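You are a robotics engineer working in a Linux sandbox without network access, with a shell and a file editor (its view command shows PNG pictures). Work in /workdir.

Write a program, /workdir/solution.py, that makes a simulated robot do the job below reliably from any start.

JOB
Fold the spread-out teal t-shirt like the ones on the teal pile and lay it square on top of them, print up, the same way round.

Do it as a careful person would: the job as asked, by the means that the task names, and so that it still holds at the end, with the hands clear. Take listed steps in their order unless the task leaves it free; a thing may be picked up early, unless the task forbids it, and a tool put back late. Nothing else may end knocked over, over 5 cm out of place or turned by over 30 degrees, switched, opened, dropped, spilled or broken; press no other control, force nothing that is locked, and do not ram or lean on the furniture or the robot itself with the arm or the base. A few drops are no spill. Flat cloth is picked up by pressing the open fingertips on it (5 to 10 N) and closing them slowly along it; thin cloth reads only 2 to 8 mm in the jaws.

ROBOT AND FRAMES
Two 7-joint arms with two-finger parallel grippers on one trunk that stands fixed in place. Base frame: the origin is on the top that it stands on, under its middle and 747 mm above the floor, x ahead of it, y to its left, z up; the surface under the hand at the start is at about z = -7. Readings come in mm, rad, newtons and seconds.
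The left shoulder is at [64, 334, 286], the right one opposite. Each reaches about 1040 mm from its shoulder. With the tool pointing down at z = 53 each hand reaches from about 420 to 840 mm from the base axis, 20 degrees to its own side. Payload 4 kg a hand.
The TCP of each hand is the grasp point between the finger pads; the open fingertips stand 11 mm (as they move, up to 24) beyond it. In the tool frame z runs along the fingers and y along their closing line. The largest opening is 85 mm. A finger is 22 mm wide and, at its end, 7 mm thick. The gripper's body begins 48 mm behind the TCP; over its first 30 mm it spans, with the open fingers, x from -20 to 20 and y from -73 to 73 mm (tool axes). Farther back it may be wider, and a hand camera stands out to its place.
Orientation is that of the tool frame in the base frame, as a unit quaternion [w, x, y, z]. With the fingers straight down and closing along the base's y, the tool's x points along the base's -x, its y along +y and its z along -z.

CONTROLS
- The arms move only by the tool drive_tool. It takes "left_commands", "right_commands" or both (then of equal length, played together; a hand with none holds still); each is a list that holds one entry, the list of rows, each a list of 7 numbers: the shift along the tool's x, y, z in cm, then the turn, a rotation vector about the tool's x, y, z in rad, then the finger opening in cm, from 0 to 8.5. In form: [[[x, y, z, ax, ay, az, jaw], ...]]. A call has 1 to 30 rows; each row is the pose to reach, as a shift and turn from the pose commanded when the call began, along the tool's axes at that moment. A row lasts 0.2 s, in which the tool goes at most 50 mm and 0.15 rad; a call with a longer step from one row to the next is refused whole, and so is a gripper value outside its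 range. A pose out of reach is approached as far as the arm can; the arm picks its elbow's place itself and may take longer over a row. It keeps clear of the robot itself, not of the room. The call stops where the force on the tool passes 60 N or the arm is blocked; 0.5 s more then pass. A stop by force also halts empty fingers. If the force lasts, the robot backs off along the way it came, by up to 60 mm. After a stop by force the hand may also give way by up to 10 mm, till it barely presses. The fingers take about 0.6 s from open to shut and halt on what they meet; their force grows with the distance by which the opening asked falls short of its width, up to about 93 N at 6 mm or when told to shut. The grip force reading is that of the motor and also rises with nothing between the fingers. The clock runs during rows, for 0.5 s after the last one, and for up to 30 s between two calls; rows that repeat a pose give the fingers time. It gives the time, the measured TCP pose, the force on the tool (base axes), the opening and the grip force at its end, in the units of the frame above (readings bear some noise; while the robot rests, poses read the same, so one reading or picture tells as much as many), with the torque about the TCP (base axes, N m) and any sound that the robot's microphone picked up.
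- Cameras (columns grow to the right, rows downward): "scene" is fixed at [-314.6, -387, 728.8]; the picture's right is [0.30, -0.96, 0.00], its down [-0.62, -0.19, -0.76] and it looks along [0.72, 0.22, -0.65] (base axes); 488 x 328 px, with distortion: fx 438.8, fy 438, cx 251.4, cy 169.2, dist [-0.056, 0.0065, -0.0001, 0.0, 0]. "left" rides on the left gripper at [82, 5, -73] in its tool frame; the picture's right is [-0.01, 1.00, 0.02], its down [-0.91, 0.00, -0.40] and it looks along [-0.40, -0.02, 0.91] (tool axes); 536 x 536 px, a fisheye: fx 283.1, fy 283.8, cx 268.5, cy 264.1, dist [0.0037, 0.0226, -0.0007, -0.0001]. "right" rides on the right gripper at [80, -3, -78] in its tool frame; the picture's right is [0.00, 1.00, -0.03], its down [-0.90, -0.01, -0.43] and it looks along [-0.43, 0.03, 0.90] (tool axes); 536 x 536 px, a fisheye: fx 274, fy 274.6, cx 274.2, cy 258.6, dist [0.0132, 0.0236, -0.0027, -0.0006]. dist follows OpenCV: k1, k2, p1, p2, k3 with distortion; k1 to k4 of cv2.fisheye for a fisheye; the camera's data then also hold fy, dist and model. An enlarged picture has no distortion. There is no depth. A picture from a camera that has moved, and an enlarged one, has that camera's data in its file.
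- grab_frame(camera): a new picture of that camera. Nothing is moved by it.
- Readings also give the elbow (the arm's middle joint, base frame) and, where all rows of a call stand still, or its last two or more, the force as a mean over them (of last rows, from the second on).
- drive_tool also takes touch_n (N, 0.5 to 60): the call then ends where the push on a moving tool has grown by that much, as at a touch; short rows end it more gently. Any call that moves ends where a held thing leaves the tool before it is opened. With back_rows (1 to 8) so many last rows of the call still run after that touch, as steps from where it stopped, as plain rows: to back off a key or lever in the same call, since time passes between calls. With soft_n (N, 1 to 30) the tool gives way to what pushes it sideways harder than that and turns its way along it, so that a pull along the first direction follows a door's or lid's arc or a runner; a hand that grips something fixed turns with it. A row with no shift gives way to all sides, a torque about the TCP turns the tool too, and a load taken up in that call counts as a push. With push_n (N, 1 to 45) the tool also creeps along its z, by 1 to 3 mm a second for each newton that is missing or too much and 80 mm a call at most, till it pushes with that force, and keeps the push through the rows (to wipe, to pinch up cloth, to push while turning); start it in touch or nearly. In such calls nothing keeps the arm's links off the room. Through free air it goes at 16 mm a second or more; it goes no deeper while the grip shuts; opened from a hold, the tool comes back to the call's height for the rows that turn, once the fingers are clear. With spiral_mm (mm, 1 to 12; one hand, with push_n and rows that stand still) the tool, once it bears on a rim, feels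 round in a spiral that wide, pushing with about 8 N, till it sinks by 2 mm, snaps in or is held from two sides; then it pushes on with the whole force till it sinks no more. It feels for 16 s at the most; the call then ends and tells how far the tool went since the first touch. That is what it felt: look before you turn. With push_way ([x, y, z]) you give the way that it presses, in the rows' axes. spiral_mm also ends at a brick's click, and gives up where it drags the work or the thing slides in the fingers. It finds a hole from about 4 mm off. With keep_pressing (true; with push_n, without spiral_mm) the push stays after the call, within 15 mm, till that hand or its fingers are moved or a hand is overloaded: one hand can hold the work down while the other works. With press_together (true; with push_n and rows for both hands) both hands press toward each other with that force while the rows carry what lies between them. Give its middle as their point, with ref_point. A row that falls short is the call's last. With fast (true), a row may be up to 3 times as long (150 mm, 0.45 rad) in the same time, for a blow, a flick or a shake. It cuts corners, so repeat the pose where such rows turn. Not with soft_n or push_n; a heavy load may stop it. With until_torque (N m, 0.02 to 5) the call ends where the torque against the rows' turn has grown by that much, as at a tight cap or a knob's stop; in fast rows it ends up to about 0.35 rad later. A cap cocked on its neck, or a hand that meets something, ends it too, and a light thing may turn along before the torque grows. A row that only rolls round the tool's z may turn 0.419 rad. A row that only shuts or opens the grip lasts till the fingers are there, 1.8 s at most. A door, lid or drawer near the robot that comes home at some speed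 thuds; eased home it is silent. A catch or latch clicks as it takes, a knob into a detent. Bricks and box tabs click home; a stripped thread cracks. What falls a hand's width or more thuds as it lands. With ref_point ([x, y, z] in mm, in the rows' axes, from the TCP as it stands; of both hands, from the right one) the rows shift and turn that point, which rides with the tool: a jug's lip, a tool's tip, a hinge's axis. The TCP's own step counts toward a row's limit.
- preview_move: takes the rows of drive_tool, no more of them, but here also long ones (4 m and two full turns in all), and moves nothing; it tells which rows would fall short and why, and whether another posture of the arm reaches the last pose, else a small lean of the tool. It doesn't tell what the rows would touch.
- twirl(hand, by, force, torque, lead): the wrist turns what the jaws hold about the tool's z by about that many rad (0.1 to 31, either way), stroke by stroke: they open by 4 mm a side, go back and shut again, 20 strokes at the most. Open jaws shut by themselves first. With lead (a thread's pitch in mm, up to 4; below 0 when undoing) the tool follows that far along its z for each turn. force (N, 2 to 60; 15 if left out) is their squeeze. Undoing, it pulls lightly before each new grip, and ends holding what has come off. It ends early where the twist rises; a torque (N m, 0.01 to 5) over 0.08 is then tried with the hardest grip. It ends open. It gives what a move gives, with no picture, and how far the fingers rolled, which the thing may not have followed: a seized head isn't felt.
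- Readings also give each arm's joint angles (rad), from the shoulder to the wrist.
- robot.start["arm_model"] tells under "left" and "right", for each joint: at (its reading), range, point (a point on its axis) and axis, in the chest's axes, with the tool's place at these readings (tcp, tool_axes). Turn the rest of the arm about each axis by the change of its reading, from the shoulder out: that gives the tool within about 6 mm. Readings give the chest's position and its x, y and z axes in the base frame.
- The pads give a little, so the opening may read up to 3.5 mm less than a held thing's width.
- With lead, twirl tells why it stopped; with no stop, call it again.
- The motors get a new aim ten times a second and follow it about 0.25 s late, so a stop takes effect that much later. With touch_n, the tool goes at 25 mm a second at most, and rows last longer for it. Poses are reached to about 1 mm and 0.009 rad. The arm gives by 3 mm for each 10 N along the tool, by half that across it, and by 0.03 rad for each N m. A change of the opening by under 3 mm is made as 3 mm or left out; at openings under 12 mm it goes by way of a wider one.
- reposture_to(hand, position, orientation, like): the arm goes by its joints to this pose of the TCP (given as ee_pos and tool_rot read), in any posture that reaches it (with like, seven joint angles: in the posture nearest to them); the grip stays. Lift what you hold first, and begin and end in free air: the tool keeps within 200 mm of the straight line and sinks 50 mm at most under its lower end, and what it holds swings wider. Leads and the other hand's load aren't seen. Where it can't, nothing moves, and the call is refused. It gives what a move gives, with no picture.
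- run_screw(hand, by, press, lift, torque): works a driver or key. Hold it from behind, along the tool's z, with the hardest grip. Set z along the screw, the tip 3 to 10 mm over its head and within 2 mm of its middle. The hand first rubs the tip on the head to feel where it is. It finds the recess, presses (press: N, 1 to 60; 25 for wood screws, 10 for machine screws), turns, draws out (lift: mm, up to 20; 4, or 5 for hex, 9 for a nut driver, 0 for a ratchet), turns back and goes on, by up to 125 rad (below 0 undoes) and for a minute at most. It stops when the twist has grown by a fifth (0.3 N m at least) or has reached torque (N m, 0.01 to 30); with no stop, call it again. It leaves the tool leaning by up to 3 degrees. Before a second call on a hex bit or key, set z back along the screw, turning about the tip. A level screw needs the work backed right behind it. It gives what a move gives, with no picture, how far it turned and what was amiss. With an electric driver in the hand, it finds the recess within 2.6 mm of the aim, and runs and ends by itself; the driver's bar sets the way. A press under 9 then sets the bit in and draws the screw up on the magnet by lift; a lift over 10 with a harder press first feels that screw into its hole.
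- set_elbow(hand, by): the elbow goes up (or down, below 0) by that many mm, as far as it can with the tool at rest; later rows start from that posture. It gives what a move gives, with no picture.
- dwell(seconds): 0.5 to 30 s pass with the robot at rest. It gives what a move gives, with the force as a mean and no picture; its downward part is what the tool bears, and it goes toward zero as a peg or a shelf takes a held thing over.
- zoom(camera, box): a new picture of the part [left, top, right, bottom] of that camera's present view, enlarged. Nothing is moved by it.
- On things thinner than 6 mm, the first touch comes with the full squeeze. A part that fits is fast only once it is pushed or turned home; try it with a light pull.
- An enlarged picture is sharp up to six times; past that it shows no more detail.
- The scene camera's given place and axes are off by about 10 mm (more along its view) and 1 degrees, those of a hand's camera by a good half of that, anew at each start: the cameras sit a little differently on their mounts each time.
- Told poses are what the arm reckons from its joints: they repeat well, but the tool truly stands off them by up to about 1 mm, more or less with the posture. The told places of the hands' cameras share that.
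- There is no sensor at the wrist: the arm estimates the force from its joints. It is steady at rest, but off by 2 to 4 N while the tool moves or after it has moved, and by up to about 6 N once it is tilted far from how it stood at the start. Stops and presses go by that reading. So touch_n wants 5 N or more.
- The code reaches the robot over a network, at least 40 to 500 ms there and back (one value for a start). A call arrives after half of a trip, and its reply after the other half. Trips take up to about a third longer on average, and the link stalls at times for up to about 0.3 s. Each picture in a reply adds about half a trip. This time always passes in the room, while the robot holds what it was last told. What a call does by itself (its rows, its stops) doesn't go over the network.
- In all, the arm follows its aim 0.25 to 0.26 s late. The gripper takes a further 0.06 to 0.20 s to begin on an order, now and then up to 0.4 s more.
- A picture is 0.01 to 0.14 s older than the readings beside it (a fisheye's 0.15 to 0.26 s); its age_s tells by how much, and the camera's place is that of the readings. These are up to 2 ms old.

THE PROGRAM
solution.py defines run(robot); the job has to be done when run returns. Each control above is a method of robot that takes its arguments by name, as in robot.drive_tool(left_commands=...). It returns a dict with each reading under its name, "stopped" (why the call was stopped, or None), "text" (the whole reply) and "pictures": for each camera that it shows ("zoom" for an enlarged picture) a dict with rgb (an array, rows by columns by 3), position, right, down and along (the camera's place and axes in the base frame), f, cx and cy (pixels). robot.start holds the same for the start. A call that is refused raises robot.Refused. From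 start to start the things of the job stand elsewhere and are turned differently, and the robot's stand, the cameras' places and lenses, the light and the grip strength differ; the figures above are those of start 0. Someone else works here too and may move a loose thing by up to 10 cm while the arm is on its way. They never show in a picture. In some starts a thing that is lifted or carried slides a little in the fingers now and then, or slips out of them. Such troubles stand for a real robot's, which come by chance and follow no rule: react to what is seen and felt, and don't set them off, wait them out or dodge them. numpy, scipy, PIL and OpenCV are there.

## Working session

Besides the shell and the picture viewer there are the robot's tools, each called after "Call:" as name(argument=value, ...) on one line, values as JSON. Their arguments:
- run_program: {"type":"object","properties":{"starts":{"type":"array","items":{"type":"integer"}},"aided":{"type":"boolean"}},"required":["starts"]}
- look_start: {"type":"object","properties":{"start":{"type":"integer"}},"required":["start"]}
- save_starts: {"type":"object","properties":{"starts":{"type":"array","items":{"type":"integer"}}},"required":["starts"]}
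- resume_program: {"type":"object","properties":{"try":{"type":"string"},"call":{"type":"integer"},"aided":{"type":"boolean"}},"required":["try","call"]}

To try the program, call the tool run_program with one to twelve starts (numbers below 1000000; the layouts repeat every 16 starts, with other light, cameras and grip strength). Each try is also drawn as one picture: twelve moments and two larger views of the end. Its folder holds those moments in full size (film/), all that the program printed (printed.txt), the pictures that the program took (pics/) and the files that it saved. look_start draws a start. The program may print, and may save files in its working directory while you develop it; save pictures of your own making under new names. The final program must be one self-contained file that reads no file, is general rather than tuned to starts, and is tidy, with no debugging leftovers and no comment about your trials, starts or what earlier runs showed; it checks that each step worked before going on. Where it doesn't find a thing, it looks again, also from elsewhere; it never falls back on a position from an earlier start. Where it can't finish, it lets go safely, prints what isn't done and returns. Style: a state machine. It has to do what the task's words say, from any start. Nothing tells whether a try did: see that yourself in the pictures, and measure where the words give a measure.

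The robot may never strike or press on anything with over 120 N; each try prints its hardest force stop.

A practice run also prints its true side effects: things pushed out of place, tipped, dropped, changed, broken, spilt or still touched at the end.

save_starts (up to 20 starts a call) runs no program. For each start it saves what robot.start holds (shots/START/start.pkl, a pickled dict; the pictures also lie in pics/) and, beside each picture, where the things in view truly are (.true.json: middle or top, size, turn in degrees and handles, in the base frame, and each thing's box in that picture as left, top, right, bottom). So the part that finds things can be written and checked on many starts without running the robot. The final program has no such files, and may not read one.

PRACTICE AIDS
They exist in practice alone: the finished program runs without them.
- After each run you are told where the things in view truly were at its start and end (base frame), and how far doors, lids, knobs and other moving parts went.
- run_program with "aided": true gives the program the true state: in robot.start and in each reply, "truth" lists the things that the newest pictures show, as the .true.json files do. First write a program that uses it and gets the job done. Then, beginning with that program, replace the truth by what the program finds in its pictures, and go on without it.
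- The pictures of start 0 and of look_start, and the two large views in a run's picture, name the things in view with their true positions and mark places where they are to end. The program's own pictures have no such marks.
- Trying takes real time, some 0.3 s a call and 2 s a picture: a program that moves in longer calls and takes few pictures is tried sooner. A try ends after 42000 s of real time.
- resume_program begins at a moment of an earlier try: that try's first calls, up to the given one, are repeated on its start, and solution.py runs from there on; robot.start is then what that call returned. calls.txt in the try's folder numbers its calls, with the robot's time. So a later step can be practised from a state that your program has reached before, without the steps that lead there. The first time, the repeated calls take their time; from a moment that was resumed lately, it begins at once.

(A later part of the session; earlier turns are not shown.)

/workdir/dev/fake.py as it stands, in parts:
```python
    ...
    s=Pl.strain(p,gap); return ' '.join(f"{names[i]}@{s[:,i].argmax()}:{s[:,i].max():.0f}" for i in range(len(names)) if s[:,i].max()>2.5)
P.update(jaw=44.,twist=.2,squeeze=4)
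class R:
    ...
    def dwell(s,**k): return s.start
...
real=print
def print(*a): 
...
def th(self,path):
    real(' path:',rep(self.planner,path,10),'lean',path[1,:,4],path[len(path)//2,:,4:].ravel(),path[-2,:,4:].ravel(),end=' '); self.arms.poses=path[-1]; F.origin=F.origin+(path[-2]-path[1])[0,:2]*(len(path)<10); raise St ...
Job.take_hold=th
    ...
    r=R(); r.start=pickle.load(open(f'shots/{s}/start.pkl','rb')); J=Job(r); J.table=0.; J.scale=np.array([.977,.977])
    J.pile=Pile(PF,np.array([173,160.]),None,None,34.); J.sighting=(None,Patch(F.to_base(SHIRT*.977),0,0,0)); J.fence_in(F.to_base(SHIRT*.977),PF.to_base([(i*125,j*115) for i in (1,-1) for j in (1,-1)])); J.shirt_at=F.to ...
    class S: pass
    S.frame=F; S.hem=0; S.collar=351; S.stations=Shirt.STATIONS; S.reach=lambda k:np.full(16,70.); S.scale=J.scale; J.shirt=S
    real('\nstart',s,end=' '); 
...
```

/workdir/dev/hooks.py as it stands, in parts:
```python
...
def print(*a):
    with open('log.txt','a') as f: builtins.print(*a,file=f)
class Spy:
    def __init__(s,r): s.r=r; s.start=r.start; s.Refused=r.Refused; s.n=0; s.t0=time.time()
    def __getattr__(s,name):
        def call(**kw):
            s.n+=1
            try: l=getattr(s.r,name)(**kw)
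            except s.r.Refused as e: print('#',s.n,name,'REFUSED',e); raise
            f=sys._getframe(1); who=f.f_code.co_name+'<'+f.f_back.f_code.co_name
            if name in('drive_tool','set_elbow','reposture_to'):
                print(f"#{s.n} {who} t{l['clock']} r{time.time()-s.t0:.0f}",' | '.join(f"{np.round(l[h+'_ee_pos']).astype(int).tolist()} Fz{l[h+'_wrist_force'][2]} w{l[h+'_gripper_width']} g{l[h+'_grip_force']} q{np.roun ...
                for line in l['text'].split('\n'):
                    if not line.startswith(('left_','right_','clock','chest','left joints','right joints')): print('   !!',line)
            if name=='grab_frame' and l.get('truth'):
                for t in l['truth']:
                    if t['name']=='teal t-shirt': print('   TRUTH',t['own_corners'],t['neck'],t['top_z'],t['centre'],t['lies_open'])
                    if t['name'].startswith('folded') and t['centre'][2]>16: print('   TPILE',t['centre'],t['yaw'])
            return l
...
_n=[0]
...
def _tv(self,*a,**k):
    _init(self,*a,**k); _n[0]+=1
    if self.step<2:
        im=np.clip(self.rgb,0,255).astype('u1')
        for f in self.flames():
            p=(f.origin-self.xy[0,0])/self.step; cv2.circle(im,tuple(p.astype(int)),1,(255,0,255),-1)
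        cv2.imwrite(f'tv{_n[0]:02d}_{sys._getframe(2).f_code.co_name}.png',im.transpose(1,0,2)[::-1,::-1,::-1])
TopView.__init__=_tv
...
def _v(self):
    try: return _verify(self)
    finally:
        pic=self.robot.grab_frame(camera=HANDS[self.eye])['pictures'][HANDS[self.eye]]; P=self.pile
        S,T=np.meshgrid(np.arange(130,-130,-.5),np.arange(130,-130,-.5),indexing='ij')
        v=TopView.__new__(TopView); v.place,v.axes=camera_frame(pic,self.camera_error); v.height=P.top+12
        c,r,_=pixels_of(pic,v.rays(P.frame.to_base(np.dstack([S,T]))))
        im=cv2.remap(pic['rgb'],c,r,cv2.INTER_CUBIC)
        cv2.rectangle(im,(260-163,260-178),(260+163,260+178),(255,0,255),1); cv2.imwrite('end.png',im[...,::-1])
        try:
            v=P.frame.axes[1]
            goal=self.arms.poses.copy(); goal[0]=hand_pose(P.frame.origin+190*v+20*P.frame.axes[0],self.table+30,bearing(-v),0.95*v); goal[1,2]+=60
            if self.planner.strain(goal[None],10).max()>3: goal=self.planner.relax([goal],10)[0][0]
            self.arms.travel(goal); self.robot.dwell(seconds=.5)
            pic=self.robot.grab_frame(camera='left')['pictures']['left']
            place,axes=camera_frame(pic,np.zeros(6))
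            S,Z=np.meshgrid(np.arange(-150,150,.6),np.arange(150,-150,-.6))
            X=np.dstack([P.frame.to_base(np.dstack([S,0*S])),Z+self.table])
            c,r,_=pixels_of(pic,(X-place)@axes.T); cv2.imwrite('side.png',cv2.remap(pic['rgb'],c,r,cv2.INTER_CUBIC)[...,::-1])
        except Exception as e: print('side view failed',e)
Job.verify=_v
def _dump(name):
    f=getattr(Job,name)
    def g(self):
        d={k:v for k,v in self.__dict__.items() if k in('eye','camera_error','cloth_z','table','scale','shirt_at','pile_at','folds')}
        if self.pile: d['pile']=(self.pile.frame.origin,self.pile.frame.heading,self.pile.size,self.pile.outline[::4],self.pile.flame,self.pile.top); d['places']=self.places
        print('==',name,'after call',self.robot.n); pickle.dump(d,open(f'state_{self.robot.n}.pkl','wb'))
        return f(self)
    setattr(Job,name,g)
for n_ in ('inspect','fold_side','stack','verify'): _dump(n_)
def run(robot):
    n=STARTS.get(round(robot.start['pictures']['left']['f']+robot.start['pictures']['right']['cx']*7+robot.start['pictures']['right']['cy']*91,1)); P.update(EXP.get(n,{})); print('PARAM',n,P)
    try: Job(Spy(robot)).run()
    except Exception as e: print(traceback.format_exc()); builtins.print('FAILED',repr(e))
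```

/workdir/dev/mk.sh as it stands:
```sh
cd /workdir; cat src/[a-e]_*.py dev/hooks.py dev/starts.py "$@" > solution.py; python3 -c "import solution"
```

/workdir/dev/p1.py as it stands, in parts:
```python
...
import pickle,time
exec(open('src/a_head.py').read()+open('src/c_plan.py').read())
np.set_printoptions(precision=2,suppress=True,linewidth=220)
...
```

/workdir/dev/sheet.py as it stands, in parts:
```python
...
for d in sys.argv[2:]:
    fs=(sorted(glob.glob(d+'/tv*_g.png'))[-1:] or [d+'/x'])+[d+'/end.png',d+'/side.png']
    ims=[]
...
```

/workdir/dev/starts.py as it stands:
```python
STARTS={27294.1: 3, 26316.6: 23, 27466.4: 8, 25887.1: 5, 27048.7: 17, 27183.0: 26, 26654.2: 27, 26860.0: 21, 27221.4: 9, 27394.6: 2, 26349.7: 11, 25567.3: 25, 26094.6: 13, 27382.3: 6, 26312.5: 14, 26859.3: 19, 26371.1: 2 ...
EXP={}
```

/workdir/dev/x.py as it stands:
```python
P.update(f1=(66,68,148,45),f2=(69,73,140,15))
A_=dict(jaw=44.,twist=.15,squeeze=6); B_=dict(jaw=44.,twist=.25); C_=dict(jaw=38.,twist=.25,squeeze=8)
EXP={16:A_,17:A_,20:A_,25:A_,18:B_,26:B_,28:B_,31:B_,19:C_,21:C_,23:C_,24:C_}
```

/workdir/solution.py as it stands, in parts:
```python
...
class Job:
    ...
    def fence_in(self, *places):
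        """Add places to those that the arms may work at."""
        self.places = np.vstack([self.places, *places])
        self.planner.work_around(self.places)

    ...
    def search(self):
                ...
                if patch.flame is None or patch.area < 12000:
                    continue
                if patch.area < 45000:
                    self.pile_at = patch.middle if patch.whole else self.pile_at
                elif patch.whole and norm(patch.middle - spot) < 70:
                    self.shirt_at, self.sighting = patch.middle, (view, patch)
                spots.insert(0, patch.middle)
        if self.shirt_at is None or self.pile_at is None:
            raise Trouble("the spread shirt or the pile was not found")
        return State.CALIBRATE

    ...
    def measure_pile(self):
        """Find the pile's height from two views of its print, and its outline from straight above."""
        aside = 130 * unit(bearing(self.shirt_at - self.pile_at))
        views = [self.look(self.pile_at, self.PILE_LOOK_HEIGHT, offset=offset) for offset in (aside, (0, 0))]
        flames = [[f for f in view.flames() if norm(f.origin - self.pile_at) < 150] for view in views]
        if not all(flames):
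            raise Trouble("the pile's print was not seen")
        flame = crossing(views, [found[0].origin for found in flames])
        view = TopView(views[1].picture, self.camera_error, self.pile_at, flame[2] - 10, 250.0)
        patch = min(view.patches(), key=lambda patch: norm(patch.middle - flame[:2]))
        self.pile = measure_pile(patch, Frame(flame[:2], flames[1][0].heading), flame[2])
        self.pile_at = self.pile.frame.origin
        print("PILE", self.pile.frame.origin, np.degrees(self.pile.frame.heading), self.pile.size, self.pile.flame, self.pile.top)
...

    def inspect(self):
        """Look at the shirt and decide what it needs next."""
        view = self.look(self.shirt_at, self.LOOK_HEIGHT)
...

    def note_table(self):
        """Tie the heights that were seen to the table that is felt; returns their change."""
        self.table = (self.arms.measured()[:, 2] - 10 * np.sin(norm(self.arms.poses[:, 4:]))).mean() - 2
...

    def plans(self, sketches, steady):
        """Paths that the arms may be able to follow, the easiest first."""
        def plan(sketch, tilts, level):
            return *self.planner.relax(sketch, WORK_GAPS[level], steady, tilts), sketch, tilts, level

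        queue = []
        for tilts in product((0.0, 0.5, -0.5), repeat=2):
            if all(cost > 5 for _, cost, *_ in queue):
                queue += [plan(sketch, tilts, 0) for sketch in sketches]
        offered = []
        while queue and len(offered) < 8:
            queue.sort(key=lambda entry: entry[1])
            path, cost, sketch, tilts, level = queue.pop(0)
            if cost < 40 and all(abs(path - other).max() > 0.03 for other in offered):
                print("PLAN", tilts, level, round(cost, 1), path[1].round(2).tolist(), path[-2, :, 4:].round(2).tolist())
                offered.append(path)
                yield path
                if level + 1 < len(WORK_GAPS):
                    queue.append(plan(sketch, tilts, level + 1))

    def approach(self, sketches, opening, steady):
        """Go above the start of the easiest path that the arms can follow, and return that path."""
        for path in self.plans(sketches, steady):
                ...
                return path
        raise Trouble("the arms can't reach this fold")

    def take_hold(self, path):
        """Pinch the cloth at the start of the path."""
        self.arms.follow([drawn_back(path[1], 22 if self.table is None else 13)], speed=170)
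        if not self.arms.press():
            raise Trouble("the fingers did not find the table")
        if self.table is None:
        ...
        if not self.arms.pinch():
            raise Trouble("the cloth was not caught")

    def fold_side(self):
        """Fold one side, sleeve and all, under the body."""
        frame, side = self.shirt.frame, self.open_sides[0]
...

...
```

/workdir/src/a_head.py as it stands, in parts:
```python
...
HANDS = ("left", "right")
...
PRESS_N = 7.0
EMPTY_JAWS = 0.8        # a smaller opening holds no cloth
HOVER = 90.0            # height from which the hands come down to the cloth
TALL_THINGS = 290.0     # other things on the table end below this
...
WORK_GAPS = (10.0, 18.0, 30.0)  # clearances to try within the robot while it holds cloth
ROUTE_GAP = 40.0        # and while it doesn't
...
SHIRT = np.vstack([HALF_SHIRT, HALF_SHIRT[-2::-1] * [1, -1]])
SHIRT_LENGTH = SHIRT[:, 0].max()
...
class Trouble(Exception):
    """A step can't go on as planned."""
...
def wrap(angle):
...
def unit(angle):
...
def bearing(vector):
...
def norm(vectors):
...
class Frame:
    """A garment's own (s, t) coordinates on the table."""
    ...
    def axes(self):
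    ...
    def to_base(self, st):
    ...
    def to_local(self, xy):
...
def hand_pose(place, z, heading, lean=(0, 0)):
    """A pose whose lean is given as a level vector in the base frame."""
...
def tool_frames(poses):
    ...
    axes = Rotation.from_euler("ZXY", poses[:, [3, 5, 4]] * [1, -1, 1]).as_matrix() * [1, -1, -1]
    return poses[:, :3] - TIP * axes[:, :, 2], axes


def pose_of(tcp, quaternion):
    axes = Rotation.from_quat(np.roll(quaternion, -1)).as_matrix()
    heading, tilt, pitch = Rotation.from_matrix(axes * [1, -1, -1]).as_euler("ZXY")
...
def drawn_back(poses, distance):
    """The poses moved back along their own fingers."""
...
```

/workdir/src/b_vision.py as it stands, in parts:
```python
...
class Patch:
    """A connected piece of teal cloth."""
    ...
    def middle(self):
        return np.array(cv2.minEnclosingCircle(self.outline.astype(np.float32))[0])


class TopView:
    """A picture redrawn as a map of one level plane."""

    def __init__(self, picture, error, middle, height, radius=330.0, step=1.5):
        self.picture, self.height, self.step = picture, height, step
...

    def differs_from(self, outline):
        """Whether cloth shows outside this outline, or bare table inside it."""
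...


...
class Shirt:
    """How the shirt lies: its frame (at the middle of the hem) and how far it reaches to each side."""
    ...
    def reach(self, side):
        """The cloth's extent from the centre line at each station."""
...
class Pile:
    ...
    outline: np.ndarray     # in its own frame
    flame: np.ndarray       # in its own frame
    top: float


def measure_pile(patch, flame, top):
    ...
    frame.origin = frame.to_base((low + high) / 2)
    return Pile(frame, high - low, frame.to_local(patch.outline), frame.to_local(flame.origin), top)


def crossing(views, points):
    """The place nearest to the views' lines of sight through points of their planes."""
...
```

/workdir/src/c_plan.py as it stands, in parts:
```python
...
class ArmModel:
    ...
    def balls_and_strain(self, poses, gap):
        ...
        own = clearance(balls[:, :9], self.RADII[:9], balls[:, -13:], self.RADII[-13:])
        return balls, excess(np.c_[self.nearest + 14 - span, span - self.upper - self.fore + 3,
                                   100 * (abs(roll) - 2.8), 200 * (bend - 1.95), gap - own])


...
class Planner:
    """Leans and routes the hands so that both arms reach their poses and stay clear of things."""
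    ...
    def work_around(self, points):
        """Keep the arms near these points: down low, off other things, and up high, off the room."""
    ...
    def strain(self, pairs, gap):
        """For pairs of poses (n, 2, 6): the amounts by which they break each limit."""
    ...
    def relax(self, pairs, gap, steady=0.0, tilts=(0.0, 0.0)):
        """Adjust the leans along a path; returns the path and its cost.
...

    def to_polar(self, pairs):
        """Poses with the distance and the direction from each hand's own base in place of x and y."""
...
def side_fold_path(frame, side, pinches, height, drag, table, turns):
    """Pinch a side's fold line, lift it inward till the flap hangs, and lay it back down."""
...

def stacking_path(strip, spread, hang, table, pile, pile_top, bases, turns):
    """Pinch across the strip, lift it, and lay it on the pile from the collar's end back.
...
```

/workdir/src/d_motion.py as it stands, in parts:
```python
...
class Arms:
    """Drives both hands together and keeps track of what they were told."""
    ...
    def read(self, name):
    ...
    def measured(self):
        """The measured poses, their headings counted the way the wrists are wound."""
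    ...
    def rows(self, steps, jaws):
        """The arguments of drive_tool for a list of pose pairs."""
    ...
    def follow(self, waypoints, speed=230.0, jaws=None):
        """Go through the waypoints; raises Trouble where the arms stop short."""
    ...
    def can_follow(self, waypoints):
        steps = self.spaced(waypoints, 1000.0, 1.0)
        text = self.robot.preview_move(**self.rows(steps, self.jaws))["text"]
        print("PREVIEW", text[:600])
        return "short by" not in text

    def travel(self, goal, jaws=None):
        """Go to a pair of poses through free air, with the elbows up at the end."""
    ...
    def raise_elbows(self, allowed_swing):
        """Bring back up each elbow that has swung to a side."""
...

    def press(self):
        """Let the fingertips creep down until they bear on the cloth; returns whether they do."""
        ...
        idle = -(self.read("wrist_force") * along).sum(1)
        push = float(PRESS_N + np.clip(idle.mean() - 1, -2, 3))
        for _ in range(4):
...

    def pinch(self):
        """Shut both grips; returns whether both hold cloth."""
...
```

```bash
cd /workdir && cp -r src src_v1 && cat > src/e_job.py <<'E'

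# ---------------------------------------------------------------- the job

class State(Enum):
    SEARCH = auto()
    CALIBRATE = auto()
    MEASURE_PILE = auto()
    INSPECT = auto()
    FOLD_SIDE = auto()
    LIFT = auto()
    LAY = auto()
    VERIFY = auto()
    RECOVER = auto()
    GIVE_UP = auto()
    DONE = auto()


class Job:
    def __init__(self, robot):
        self.robot, self.arms = robot, Arms(robot)
        self.planner = self.arms.planner
        self.troubles = (Trouble, robot.Refused, ValueError)
        self.camera_error = np.zeros(6)
        self.cloth_z = 0.0              # height of flat cloth, as seen
        self.table = None               # height of the fingertips on the table, as felt
        self.scale = None               # of the shirt, against SHIRT
        self.view = None                # the latest view from above
        self.shirt_at = self.pile_at = self.shirt = self.pile = None
        self.shirt_confirmed = False    # whether a second look found the shirt unmoved
        self.places = np.zeros((0, 2))
        self.folds = {1: 0, -1: 0}
        self.open_sides = [1, -1]
        self.path = None
        self.on_pile = False
        self.setbacks = []

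    def run(self):
        steps = {State.SEARCH: self.search, State.CALIBRATE: self.calibrate,
                 State.MEASURE_PILE: self.measure_pile, State.INSPECT: self.inspect,
                 State.FOLD_SIDE: self.fold_side, State.LIFT: self.lift, State.LAY: self.lay,
                 State.VERIFY: self.verify, State.RECOVER: self.recover, State.GIVE_UP: self.give_up}
        state = State.SEARCH
        while state is not State.DONE:
            try:
                state = steps[state]()
            except self.troubles as trouble:
                print(f"{state.name}: {trouble}")
                self.setbacks.append(trouble)
                state = State.RECOVER if len(self.setbacks) < MAX_SETBACKS else State.GIVE_UP

    def next_look(self):
        """The state that finds out the first thing that is not known."""
        if self.shirt_at is None or self.pile_at is None:
            return State.SEARCH
        if self.scale is None:
            return State.CALIBRATE
        return State.MEASURE_PILE if self.pile is None else State.INSPECT

    # Looking

    def picture(self, camera):
        return self.robot.grab_frame(camera=camera)["pictures"][camera]

    def snap(self, middle, plane):
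        return TopView(self.picture("right"), self.camera_error, middle, plane)

    def look(self, spot, height, rolls=np.linspace(-2.1, 2.1, 7), offset=(0, 0)):
        """Hold the right hand's camera over a spot, with the left hand drawn back, and take a picture."""
        left_base, right_base = self.planner.bases
        # From close by, it is the camera rather than the fingers that should be above the spot.
        back = 10 + 0.4 * (LOOK_HEIGHT - height)
        pairs = []
        for roll, swing, left_roll in product(rolls, np.linspace(-1.2, 1.2, 7), (-1.8, 0.0, 1.8)):
            heading = bearing(spot + offset - right_base) + roll
            pairs.append([hand_pose(left_base + 215 * unit(swing), LOOK_HEIGHT, swing + left_roll),
                          hand_pose(spot + offset - back * unit(heading), self.cloth_z + height, heading)])
        pairs = np.array(pairs)
        effort = norm((pairs - self.arms.poses)[..., :4] * [1, 1, 0, 150]).sum(1)
        best = (self.planner.strain(pairs, ROUTE_GAP).sum(1) + 0.01 * effort).argmin()
        self.arms.travel(self.planner.relax([pairs[best]], WORK_GAPS[1])[0][0])
        self.arms.settle()
        self.view = self.snap(spot, self.cloth_z + (4 if any(self.folds.values()) else 0))
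        return self.view

    def survey_pile(self):
        """Find the pile's height from two views of its print, and its outline from straight above."""
        aside = 130 * unit(bearing(self.shirt_at - self.pile_at))
        views = [self.look(self.pile_at, PILE_LOOK_HEIGHT, offset=offset) for offset in (aside, (0, 0))]
        flames = [view.flame_near(self.pile_at) for view in views]
        if not all(flames):
            raise Trouble("no print shows on the pile")
        flame = crossing(views, [found.origin for found in flames])
        patches = TopView(views[1].picture, self.camera_error, flame, flame[2] - 10, 250.0).patches()
        patches = [patch for patch in patches if patch.whole and norm(patch.middle - flame[:2]) < 90]
        if not patches or not 8 < flame[2] - self.cloth_z < 150:
            raise Trouble("the two views of the pile don't agree")
        return measure_pile(patches[0], Frame(flame[:2], flames[1].heading), flame[2])

    def fence_in(self, places):
        """Add places to those that the arms may work at."""
        self.places = np.vstack([self.places, places])
        self.planner.work_around(self.places)

    # Handling

    def approach(self, sketches, opening, steady):
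        """Go above the start of the easiest path that the arms can follow, and return that path."""
        for path in self.planner.plans(sketches, steady):
            self.arms.travel(path[0], jaws=opening)
            self.arms.raise_elbows(60)
            if self.arms.can_follow(path[1:]):
                return path
        raise Trouble("the arms can't reach this fold")

    def take_hold(self, path):
        """Pinch the cloth at the start of the path."""
        self.arms.follow([drawn_back(path[1], 22 if self.table is None else 13)], speed=170)
        if not self.arms.press(PRESS_N + min(len(self.setbacks), 2)):
            raise Trouble("the fingers did not find the table")
        if self.table is None:
            path[:, :, 2] += self.note_table()
        view = self.snap(self.arms.poses[1, :2], self.cloth_z + 3)
        if view.differs_from(self.shirt.patch.outline) and not self.shirt_confirmed:
            raise Trouble("the shirt has moved")
        self.arms.shut()
        if not self.arms.holding().all():
            raise Trouble("the cloth was not caught")

    def note_table(self):
        """Tie the heights that were seen to the table that is felt; returns their change."""
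        self.table = (self.arms.measured()[:, 2] - 10 * np.sin(norm(self.arms.poses[:, 4:]))).mean() - 2
        change = self.table + 2 - self.cloth_z
        self.cloth_z += change
        self.pile.top += change
        self.camera_error[:3] += change * self.view.axes[:, 2]
        return change

    def carry(self, waypoints, speed):
        self.arms.follow(waypoints, speed)
        if not self.arms.holding().all():
            raise Trouble("the cloth slipped out of the fingers")

    def put_down(self):
        """Lower whatever is held onto what is below it, let go and lift the hands clear."""
        poses, floor = self.arms.poses.copy(), self.cloth_z
        if self.arms.holding().any():
            self.on_pile = self.pile is not None and norm(poses[:, :2].mean(0) - self.pile_at) < 130
            floor = self.pile.top if self.on_pile else floor
            poses[:, 2] = np.minimum(poses[:, 2], floor + 40)
            with suppress(*self.troubles):
                self.arms.follow([poses], speed=80)
        if poses[:, 2].min() < floor + HOVER or not self.arms.jaws.all():
            self.arms.let_go(drawn_back(self.arms.poses, HOVER))

    # States

    def search(self):
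        """Find the shirt and the pile by their prints, looking wherever a camera shows teal."""
        pictures = {camera: self.picture(camera) for camera in ("scene", *HANDS)}
        hints = {camera: TopView(picture, np.zeros(6), (300, 0), 0.0, 800.0, 4.0).patches()
                 for camera, picture in pictures.items()}
        near = sorted(hints["left"] + hints["right"], key=lambda patch: -patch.area)
        near = [patch for patch in near if patch.area > 4000 and patch.middle[0] < FARTHEST]
        self.planner.work_around(np.vstack([self.places, self.planner.bases, 0.8 * self.arms.poses[:, :2]]
                                           + [patch.outline for patch in near]))
        spots = [patch.middle for patch in near + hints["scene"] if patch.middle[0] < FARTHEST]
        spots += [np.array([FARTHEST / 2, y]) for y in (-150, -450, 150, 450)]
        visited = []
        while self.shirt_at is None or self.pile_at is None:
            if not spots:
                raise Trouble("the shirt was not found" if self.shirt_at is None else "the pile was not found")
            spot = spots.pop(0)
            known = [place for place in (self.shirt_at, self.pile_at) if place is not None]
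            if any(norm(spot - p) < 25 for p in visited) or any(norm(spot - p) < 230 for p in known):
                continue
            visited.append(spot)
            with suppress(*self.troubles):
                for patch in self.look(spot, LOOK_HEIGHT).garments():
                    if patch.is_long and norm(patch.middle - spot) < 150:
                        self.shirt_at = patch.middle
                    elif patch.whole and not patch.is_long:
                        self.pile_at = patch.middle
                    else:
                        spots.insert(0, patch.middle)
        return self.next_look()

    def calibrate(self):
        """Learn how the right hand's camera sits, from views of the flat shirt from opposite sides."""
        middle, self.shirt_at = self.shirt_at, None
        outward = bearing(middle - self.planner.bases[1])
        roll = np.copysign(1.3, self.arms.poses[1, 3] - outward)
        sightings = []
        for turn, shift, lower in ((roll, 30, 0), (roll, -130, 0), (-roll, -50, 30)):
            view = self.look(middle, LOOK_HEIGHT - lower, [turn], shift * unit(outward))
            sightings.append((view, view.shirt()))
        error, height, scale, misfit = calibrate(sightings, self.cloth_z)
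        if misfit > 4 + len(self.setbacks):
            raise Trouble("the views of the shirt don't agree")
        self.camera_error, self.cloth_z, self.scale, self.shirt_at = error, height, scale, middle
        self.places = sightings[-1][1].outline
        return self.next_look()

    def measure_pile(self):
        try:
            self.pile = self.survey_pile()
        finally:
            self.pile_at = None if self.pile is None else self.pile.frame.origin
        self.fence_in(self.pile.surroundings)
        return self.next_look()

    def inspect(self):
        """Look at the shirt and decide what it needs next."""
        spot, self.shirt_at = self.shirt_at, None
        for higher in (0, 30, 60):
            patch = self.look(spot, LOOK_HEIGHT + higher).shirt()
            if patch.whole and norm(patch.middle - spot) < 110:
                break
            spot = patch.middle
        self.shirt_confirmed = self.shirt is not None and norm(patch.middle - self.shirt.patch.middle) < 5
        self.shirt, self.shirt_at = Shirt(patch, self.scale), patch.middle
        self.fence_in(self.shirt.frame.to_base(SHIRT * self.scale * [1, 0.8]))
        self.open_sides = [side for side in (1, -1)
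                           if self.shirt.reach(side).max() > self.pile.size[1] / 2 + MAX_STICK_OUT]
        if self.shirt.collar - self.shirt.hem < 0.85 * SHIRT_LENGTH * self.scale[0]:
            raise Trouble("the shirt lies crumpled")
        if any(self.folds[side] >= MAX_FOLDS for side in self.open_sides):
            raise Trouble("a side won't stay folded")
        return State.FOLD_SIDE if self.open_sides else State.LIFT

    def fold_side(self):
        """Fold one side, sleeve and all, under the body."""
        shirt, frame = self.shirt, self.shirt.frame
        side, drag = self.open_sides[0], 15.0
        along = np.array([shirt.hem + 25, shirt.collar - 48])
        across = self.pile.size[1] / 2 - SECOND_FOLD_INSETS
        if len(self.open_sides) == 2:
            # The first fold can be drawn taut, and takes the shirt away from the nearer arm's base.
            base = min(self.planner.bases, key=lambda base: norm(base - self.shirt_at))
            away = unit(bearing(self.shirt_at - base)) @ frame.axes[1]
            side = 1 if away > 0 else -1
            drag = 45 + abs(away) * np.clip(335 - norm(base - self.shirt_at), 0, 60)
            across = self.pile.size[1] / 2 - FIRST_FOLD_INSETS
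            self.fence_in(frame.to_base(SHIRT * self.scale * [1, 0.5] + [0, side * drag]))
        across = np.minimum(across, np.interp(along, shirt.stations, shirt.reach(side)) - SIDE_JAWS / 2)
        flap = SHIRT[:, 1].max() * self.scale[1] - across[1] - 3
        pinches = np.c_[along, side * across]
        path = self.approach([side_fold_path(frame, side, pinches[::order], flap, drag, self.cloth_z - 2, turns)
                              for order, *turns in product((1, -1), (0, np.pi), (0, np.pi))], SIDE_JAWS, 15.0)
        self.take_hold(path)
        self.folds[side] += 1
        # Even after a slip the rest of the path is the tidiest way down; the next look tells how it went.
        for part, speed in ((path[2:4], 140), (path[4:-1], 120)):
            with suppress(Trouble):
                self.arms.follow(part, speed)
        self.arms.let_go(path[-1])
        return State.INSPECT

    def lift(self):
        """Lift the strip by its middle, so that it hangs in half, and bring it over the pile."""
        shirt, pile = self.shirt, self.pile
        left, right = shirt.reach(1), shirt.reach(-1)
        slope, offset = np.polyfit(shirt.stations, (left - right) / 2, 1)
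        middle = (shirt.hem + shirt.collar) / 2 + P['mid']
        strip = Frame(shirt.frame.to_base([middle, offset + slope * middle]), shirt.frame.heading + slope)
        spread = max(np.interp(middle, shirt.stations, left + right) / 2 - P['inset'], 48)
        length = shirt.collar - middle - P['jaw'] / 2
        target = Frame(pile.frame.to_base([pile.size[0] / 2 + 6 - length, 0]), pile.frame.heading)
        self.path = self.approach([stacking_path(strip, spread, length + 4, self.table, target, pile.top + 5,
                                                 self.planner.bases, turns)
                                   for turns in product((0, np.pi), repeat=2)], P['jaw'], 40.0)
        self.take_hold(self.path)
        self.carry(self.path[2:OVER_PILE + 1], 140)
        return State.LAY

    def lay(self):
        """See that the pile is where it was, or follow it, and lay the shirt on it."""
        pile, path = self.pile, self.path[OVER_PILE:]
        for station in (OVER_PILE, OVER_PILE - 1, OVER_PILE - 2):
            if station < OVER_PILE:
                self.carry([self.path[station]], 140)
            flame = self.snap(self.pile_at, pile.top).flame_near(self.pile_at)
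            if flame:
                break
        else:
            self.pile = self.pile_at = None
            raise Trouble("the pile is out of sight")
        frame = pile.frame_with(flame)
        if norm(frame.origin - pile.frame.origin) > 10 or abs(frame.heading - pile.frame.heading) > 0.12:
            moved = carried_along(path, pile.frame, frame)
            pile.frame, self.pile_at = frame, frame.origin
            self.fence_in(pile.surroundings)
            path = next(filter(self.arms.can_follow, self.planner.plans([moved], 40.0)), None)
            if path is None:
                raise Trouble("the pile has moved out of reach")
        self.carry(path[:-1], 100)
        self.on_pile = True
        self.arms.let_go(path[-1])
        return State.VERIFY

    def verify(self):
        """Measure the pile again: it should be higher, and otherwise the same."""
        old, new = self.pile, self.survey_pile()
        outline = old.frame.to_local(new.frame.to_base(new.outline))
        faults = {"the shirt is not on the pile": new.top - old.top < 8,
                  "the shirt is not square on the pile": abs(wrap(new.frame.heading - old.frame.heading)) > 0.2,
                  "the shirt overhangs the pile": (abs(outline) - old.size / 2).max() > MAX_MISMATCH,
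                  "the collar is not in the middle": norm(new.flame.origin - old.flame.origin) > MAX_MISMATCH}
        found = [fault for fault, is_there in faults.items() if is_there]
        print("Not done: " + "; ".join(found) if found else "The shirt lies folded on the pile.")
        return State.DONE

    def recover(self):
        self.put_down()
        return State.VERIFY if self.on_pile else self.next_look()

    def give_up(self):
        with suppress(*self.troubles):
            self.put_down()
        left = "shown to lie neatly" if self.on_pile else "folded and laid" if self.open_sides else "laid"
        print(f"Not done: the shirt is not {left} on the pile ({self.setbacks[-1]}).")
        return State.DONE


P = dict(inset=14, jaw=38.0, squeeze=7, twist=0.25, mid=2)


def run(robot):
    Job(robot).run()
E
python3 - <<'E'
p='src/a_head.py'; s=open(p).read()
s=s.replace('''HOVER = 90.0 ''','''RELEASE_JAWS = 24.0
SIDE_JAWS = 26.0        # the width of cloth that a pinch gathers for a side fold
FIRST_FOLD_INSETS = np.array([12.0, 12.0])      # fold line within the pile's width, at hem and shoulder
SECOND_FOLD_INSETS = np.array([15.0, 11.0])
MAX_STICK_OUT = 15.0
MAX_MISMATCH = 25.0
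MAX_FOLDS = 3           # tries at one side
MAX_SETBACKS = 7
LOOK_HEIGHT = 340.0
PILE_LOOK_HEIGHT = 250.0
FARTHEST = 520.0        # garments that both arms can work on lie no farther ahead
HOVER = 90.0 ''')
s+='''

def carried_along(poses, old, new):
    """The poses moved with a frame."""
    poses = np.array(poses)
    poses[..., :2] = new.to_base(old.to_local(poses[..., :2]))
    poses[..., 3] += wrap(new.heading - old.heading)
    return poses
'''
s=s.replace("    return poses\n\n\n\ndef carried","    return poses\n\n\ndef carried")+"\n"
open(p,'w').write(s)

p='src/b_vision.py'; s=open(p).read()
s=s.replace('''        return np.array(cv2.minEnclosingCircle(self.outline.astype(np.float32))[0])
''','''        return np.array(cv2.minEnclosingCircle(self.outline.astype(np.float32))[0])

    @property
    def is_long(self):
        """Whether it is longer than a shirt that is folded in half."""
        return 2 * norm(self.outline - self.middle).max() > 0.83 * SHIRT_LENGTH
''')
s=s.replace('''    def differs_from(''','''    def garments(self):
        """The patches that show the print."""
        return [patch for patch in self.patches() if patch.flame and patch.area > 12000]

    def shirt(self):
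        for patch in self.garments():
            if patch.is_long:
                return patch
        raise Trouble("the shirt is not in view")

    def flame_near(self, spot):
        flames = [flame for flame in self.flames() if norm(flame.origin - spot) < 160]
        return min(flames, key=lambda flame: norm(flame.origin - spot), default=None)

    def differs_from(''')
s=s.replace('''    flame: np.ndarray       # in its own frame
    top: float
''','''    flame: Frame            # in its own frame
    top: float

    @property
    def surroundings(self):
        return self.frame.to_base(1.6 * self.outline)

    def frame_with(self, flame):
        """Its frame, going by where its flame is seen."""
        frame = Frame(flame.origin, self.frame.heading + wrap(flame.heading - self.flame.heading - self.frame.heading))
        return Frame(frame.to_base(-self.flame.origin), frame.heading)
''')
s=s.replace('''    return Pile(frame, high - low, frame.to_local(patch.outline), frame.to_local(flame.origin), top)''','''    flame = Frame(frame.to_local(flame.origin), flame.heading - frame.heading)
    return Pile(frame, high - low, frame.to_local(patch.outline), flame, top)''')
open(p,'w').write(s)

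p='src/c_plan.py'; s=open(p).read()
s=s.replace("self.nearest + 14 - span","self.nearest + 7 + gap - span")
s=s.replace('''    def to_polar(''','''    def plans(self, sketches, steady):
        """Leaned paths that the arms may be able to follow, the easiest first."""
        def plan(sketch, tilts, level):
            return *self.relax(sketch, WORK_GAPS[level], steady, tilts), sketch, tilts, level

        queue = []
        for tilts, sketch in product(product((0.0, 0.5, -0.5), repeat=2), sketches):
            entry = plan(sketch, tilts, 0)
            if all(abs(entry[0] - other[0]).max() > 0.2 or entry[1] < other[1] - 3 for other in queue):
                queue.append(entry)
        for _ in range(10):
            queue = sorted((entry for entry in queue if entry[1] < 45), key=lambda entry: entry[1])
            if not queue:
                return
            path, _, sketch, tilts, level = queue.pop(0)
            yield path
            if level + 1 < len(WORK_GAPS):
                queue.append(plan(sketch, tilts, level + 1))

    def to_polar(''')
s=s.replace('''def stacking_path(''','''OVER_PILE = 9           # the station of a stacking path at which the laying begins


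def stacking_path(''')
open(p,'w').write(s+"\n")

p='src/d_motion.py'; s=open(p).read()
s=s.replace('''        text = self.robot.preview_move(**self.rows(steps, self.jaws))["text"]
        print("PREVIEW", text[:600])
        return "short by" not in text''','''        return "short by" not in self.robot.preview_move(**self.rows(steps, self.jaws))["text"]

    def settle(self):
        self.reply = self.robot.dwell(seconds=0.5)''')
s=s.replace("def press(self):","def press(self, force):").replace("float(PRESS_N + np","float(force + np")
s=s[:s.index("    def pinch(")]+'''    def shut(self):
        self.follow([self.poses, self.poses], jaws=0.0)

    def holding(self):
        return (self.jaws == 0) & (self.read("gripper_width") > EMPTY_JAWS)

    def let_go(self, clear):
        """Open a little, draw the fingers out of the cloth and go on to the clear poses."""
        self.follow([self.poses, self.poses, drawn_back(self.poses, 22), clear], speed=160, jaws=RELEASE_JAWS)

'''
open(p,'w').write(s)

p='dev/hooks.py'; s=open(p).read()
s=s.replace('''    with open('log.txt','a') as f: builtins.print(*a,file=f)
''','''    with open('log.txt','a') as f: builtins.print(*a,file=f)
    if sys._getframe(1).f_code.co_qualname.startswith('Job.'): builtins.print(*a)
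''')
s=s.replace("HANDS[self.eye]","'right'").replace("""            if name=='grab_frame' and""","""            if name=='preview_move': print('PREVIEW',l['text'][:400])
            if name=='grab_frame' and""")
s=s.replace("cv2.imwrite(f'tv{_n[0]:02d}_{sys._getframe(2).f_code.co_name}.png'","cv2.imwrite(f'tv{_n[0]:02d}_{_st[0]}.png'").replace("_n=[0]","_n=[0]; _st=['']")
a=s.index("def _dump"); b=s.index("def run(robot)")
s=s[:a]+'''def _dump(name):
    f=getattr(Job,name)
    def g(self):
        _st[0]=name; print('==',name,'after call',self.robot.n)
        try: r=f(self)
        except ValueError: print(traceback.format_exc()); raise
        if name=='calibrate': print('CAL',self.camera_error,self.cloth_z,self.scale)
        if name=='inspect':
            print("SHIRT", self.shirt.frame.origin, np.degrees(self.shirt.frame.heading), self.shirt.hem, self.shirt.collar)
            for side in (1, -1): print("   ", side, self.shirt.reach(side).round())
        return r
    setattr(Job,name,g)
for n_ in ('search','calibrate','measure_pile','inspect','fold_side','lift','lay','verify','recover'): _dump(n_)
_sp=Job.survey_pile
def _s(self):
    p=_sp(self); print('PILE',p.frame.origin,np.degrees(p.frame.heading),p.size,p.flame,p.top)
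    if self.pile:
        o=self.pile.frame.to_local(p.frame.to_base(p.outline)); f=self.pile.frame.to_local(p.frame.to_base(p.flame.origin))
        print('END',o.min(0).round(),o.max(0).round(),'flame',f.round(),round(np.degrees(p.frame.heading+p.flame.heading-self.pile.frame.heading)),'dz',round(p.top-self.pile.top))
    return p
Job.survey_pile=_s
_pl=Planner.plans
def _p(self,*a):
    t=time.process_time()
    for path in _pl(self,*a):
        print('PLAN',round(time.process_time()-t,1),round(self.strain(path,10).max()),path[1].round(2).tolist(), path[-2, :, 4:].round(2).tolist()); yield path
Planner.plans=_p
'''+s[b:]
s=s.replace("P.update(EXP.get(n,{}))","P.update(EXP.get(n) or EXP.get('any',[{}])[int(robot.start['pictures']['right']['cy']*9973)%len(EXP.get('any',[0]))])")
open(p,'w').write(s)
s=open('dev/sheet.py').read().replace("tv*_g.png","tv*_inspect.png"); open('dev/sheet.py','w').write(s)
s=open('dev/fake.py').read()
s=s.replace("J.stack","J.lift").replace("J.sighting=(None,Patch(F.to_base(SHIRT*.977),0,0,0));","").replace("P.update(jaw=44.,twist=.2,squeeze=4)","").replace("np.full(16,70.)","np.full(16,135. if J.open_sides else 70.)")
s=s.replace("    real(' path:'","    real(f'{time.process_time():.0f}s path:'")
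open('dev/fake.py','w').write(s)
E
sh dev/mk.sh dev/x.py; time python3 dev/fake.py 4 10 9 | cut -c1-250
```

```text
Traceback (most recent call last):
  File "/workdir/dev/fake.py", line 33, in <module>
    J.pile=Pile(PF,np.array([173,160.]),None,None,34.);  J.fence_in(F.to_base(SHIRT*.977),PF.to_base([(i*125,j*115) for i in (1,-1) for j in (1,-1)])); J.shirt_at=F.to_base([190,0])
                                                         ~~~~~~~~~~^^^^^^^^^^^^^^^^^^^^^^^^^^^^^^^^^^^^^^^^^^^^^^^^^^^^^^^^^^^^^^^^^^^^^^^^^^^^^^^^^^^
TypeError: Job.fence_in() takes 2 positional arguments but 3 were given

real	0m0.505s
user	0m0.650s
sys	0m0.038s
```

```bash
cd /workdir && sed -i 's/J.fence_in(F.to_base(SHIRT\*.977),PF/J.fence_in(F.to_base(SHIRT*.977)); J.fence_in(PF/' dev/fake.py && time python3 dev/fake.py 4 10 9 | cut -c1-250; cat > dev/x.py <<'E'
EXP={'any':[dict()]}
E
sh dev/mk.sh dev/x.py
```

```text
start 4 [25 0.1s Lfence@0:76 Rfence@0:144 Rastray@0:44][18 0.0s ][18 0.0s ]
[30 0.1s Lastray@7:4]2s path:  lean [-0.01  0.01] [-0.01  0.09  0.01  0.09] [-0.03  0.15  0.01  0.13] [30 0.1s ]
[18 0.0s ]4s path:  lean [0. 0.] [ 0.  -0.1  0.  -0.1] [ 0.  -0.2  0.  -0.2] [18 0.0s ]
[24 0.0s arms@17:5]6s path: arms@1:3 lean [-0.29  0.09] [-0.54  0.24  0.27  0.  ] [-0.27  0.44  0.09 -0.01] [33 0.0s ]

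start 10 [30 0.0s Lfence@0:47][18 0.0s ][18 0.0s ]
[48 0.0s arms@17:4]8s path:  lean [-0.04  0.13] [-0.03 -0.23  0.09 -0.34] [-0.02 -0.37  0.07 -0.39] [18 0.0s ]
[30 0.1s arms@17:5]9s path:  lean [-0.08  0.26] [-0.07  0.1   0.21  0.04] [-0.08  0.17  0.27  0.28] [36 0.2s arms@0:4]
[18 0.0s arms@17:5]12s path: Rnear@13:4 arms@1:6 lean [0.42 0.13] [ 0.62 -0.16 -0.13 -0.04] [ 0.49 -0.46  0.16  0.4 ] [42 0.1s ]

start 9 [18 0.0s Rfence@0:9][18 0.0s ][18 0.0s ]
[18 0.0s Rnear@17:5]14s path:  lean [-0.    0.39] [ 0.   -0.1   0.34  0.21] [ 0.   -0.2   0.23  0.16] [42 0.3s Lroll@8:5]
[36 0.1s arms@17:6]16s path:  lean [ 0.26 -0.07] [ 0.18  0.11 -0.05 -0.11] [ 0.24  0.12 -0.07 -0.22] [30 0.1s ]
[42 0.1s ]18s path:  lean [0.19 0.01] [ 0.44  0.2   0.26 -0.21] [ 0.23 -0.16  0.01 -0.22] [48 0.2s Lroll@6:3]
real	0m14.553s
user	0m18.391s
sys	0m0.305s
```

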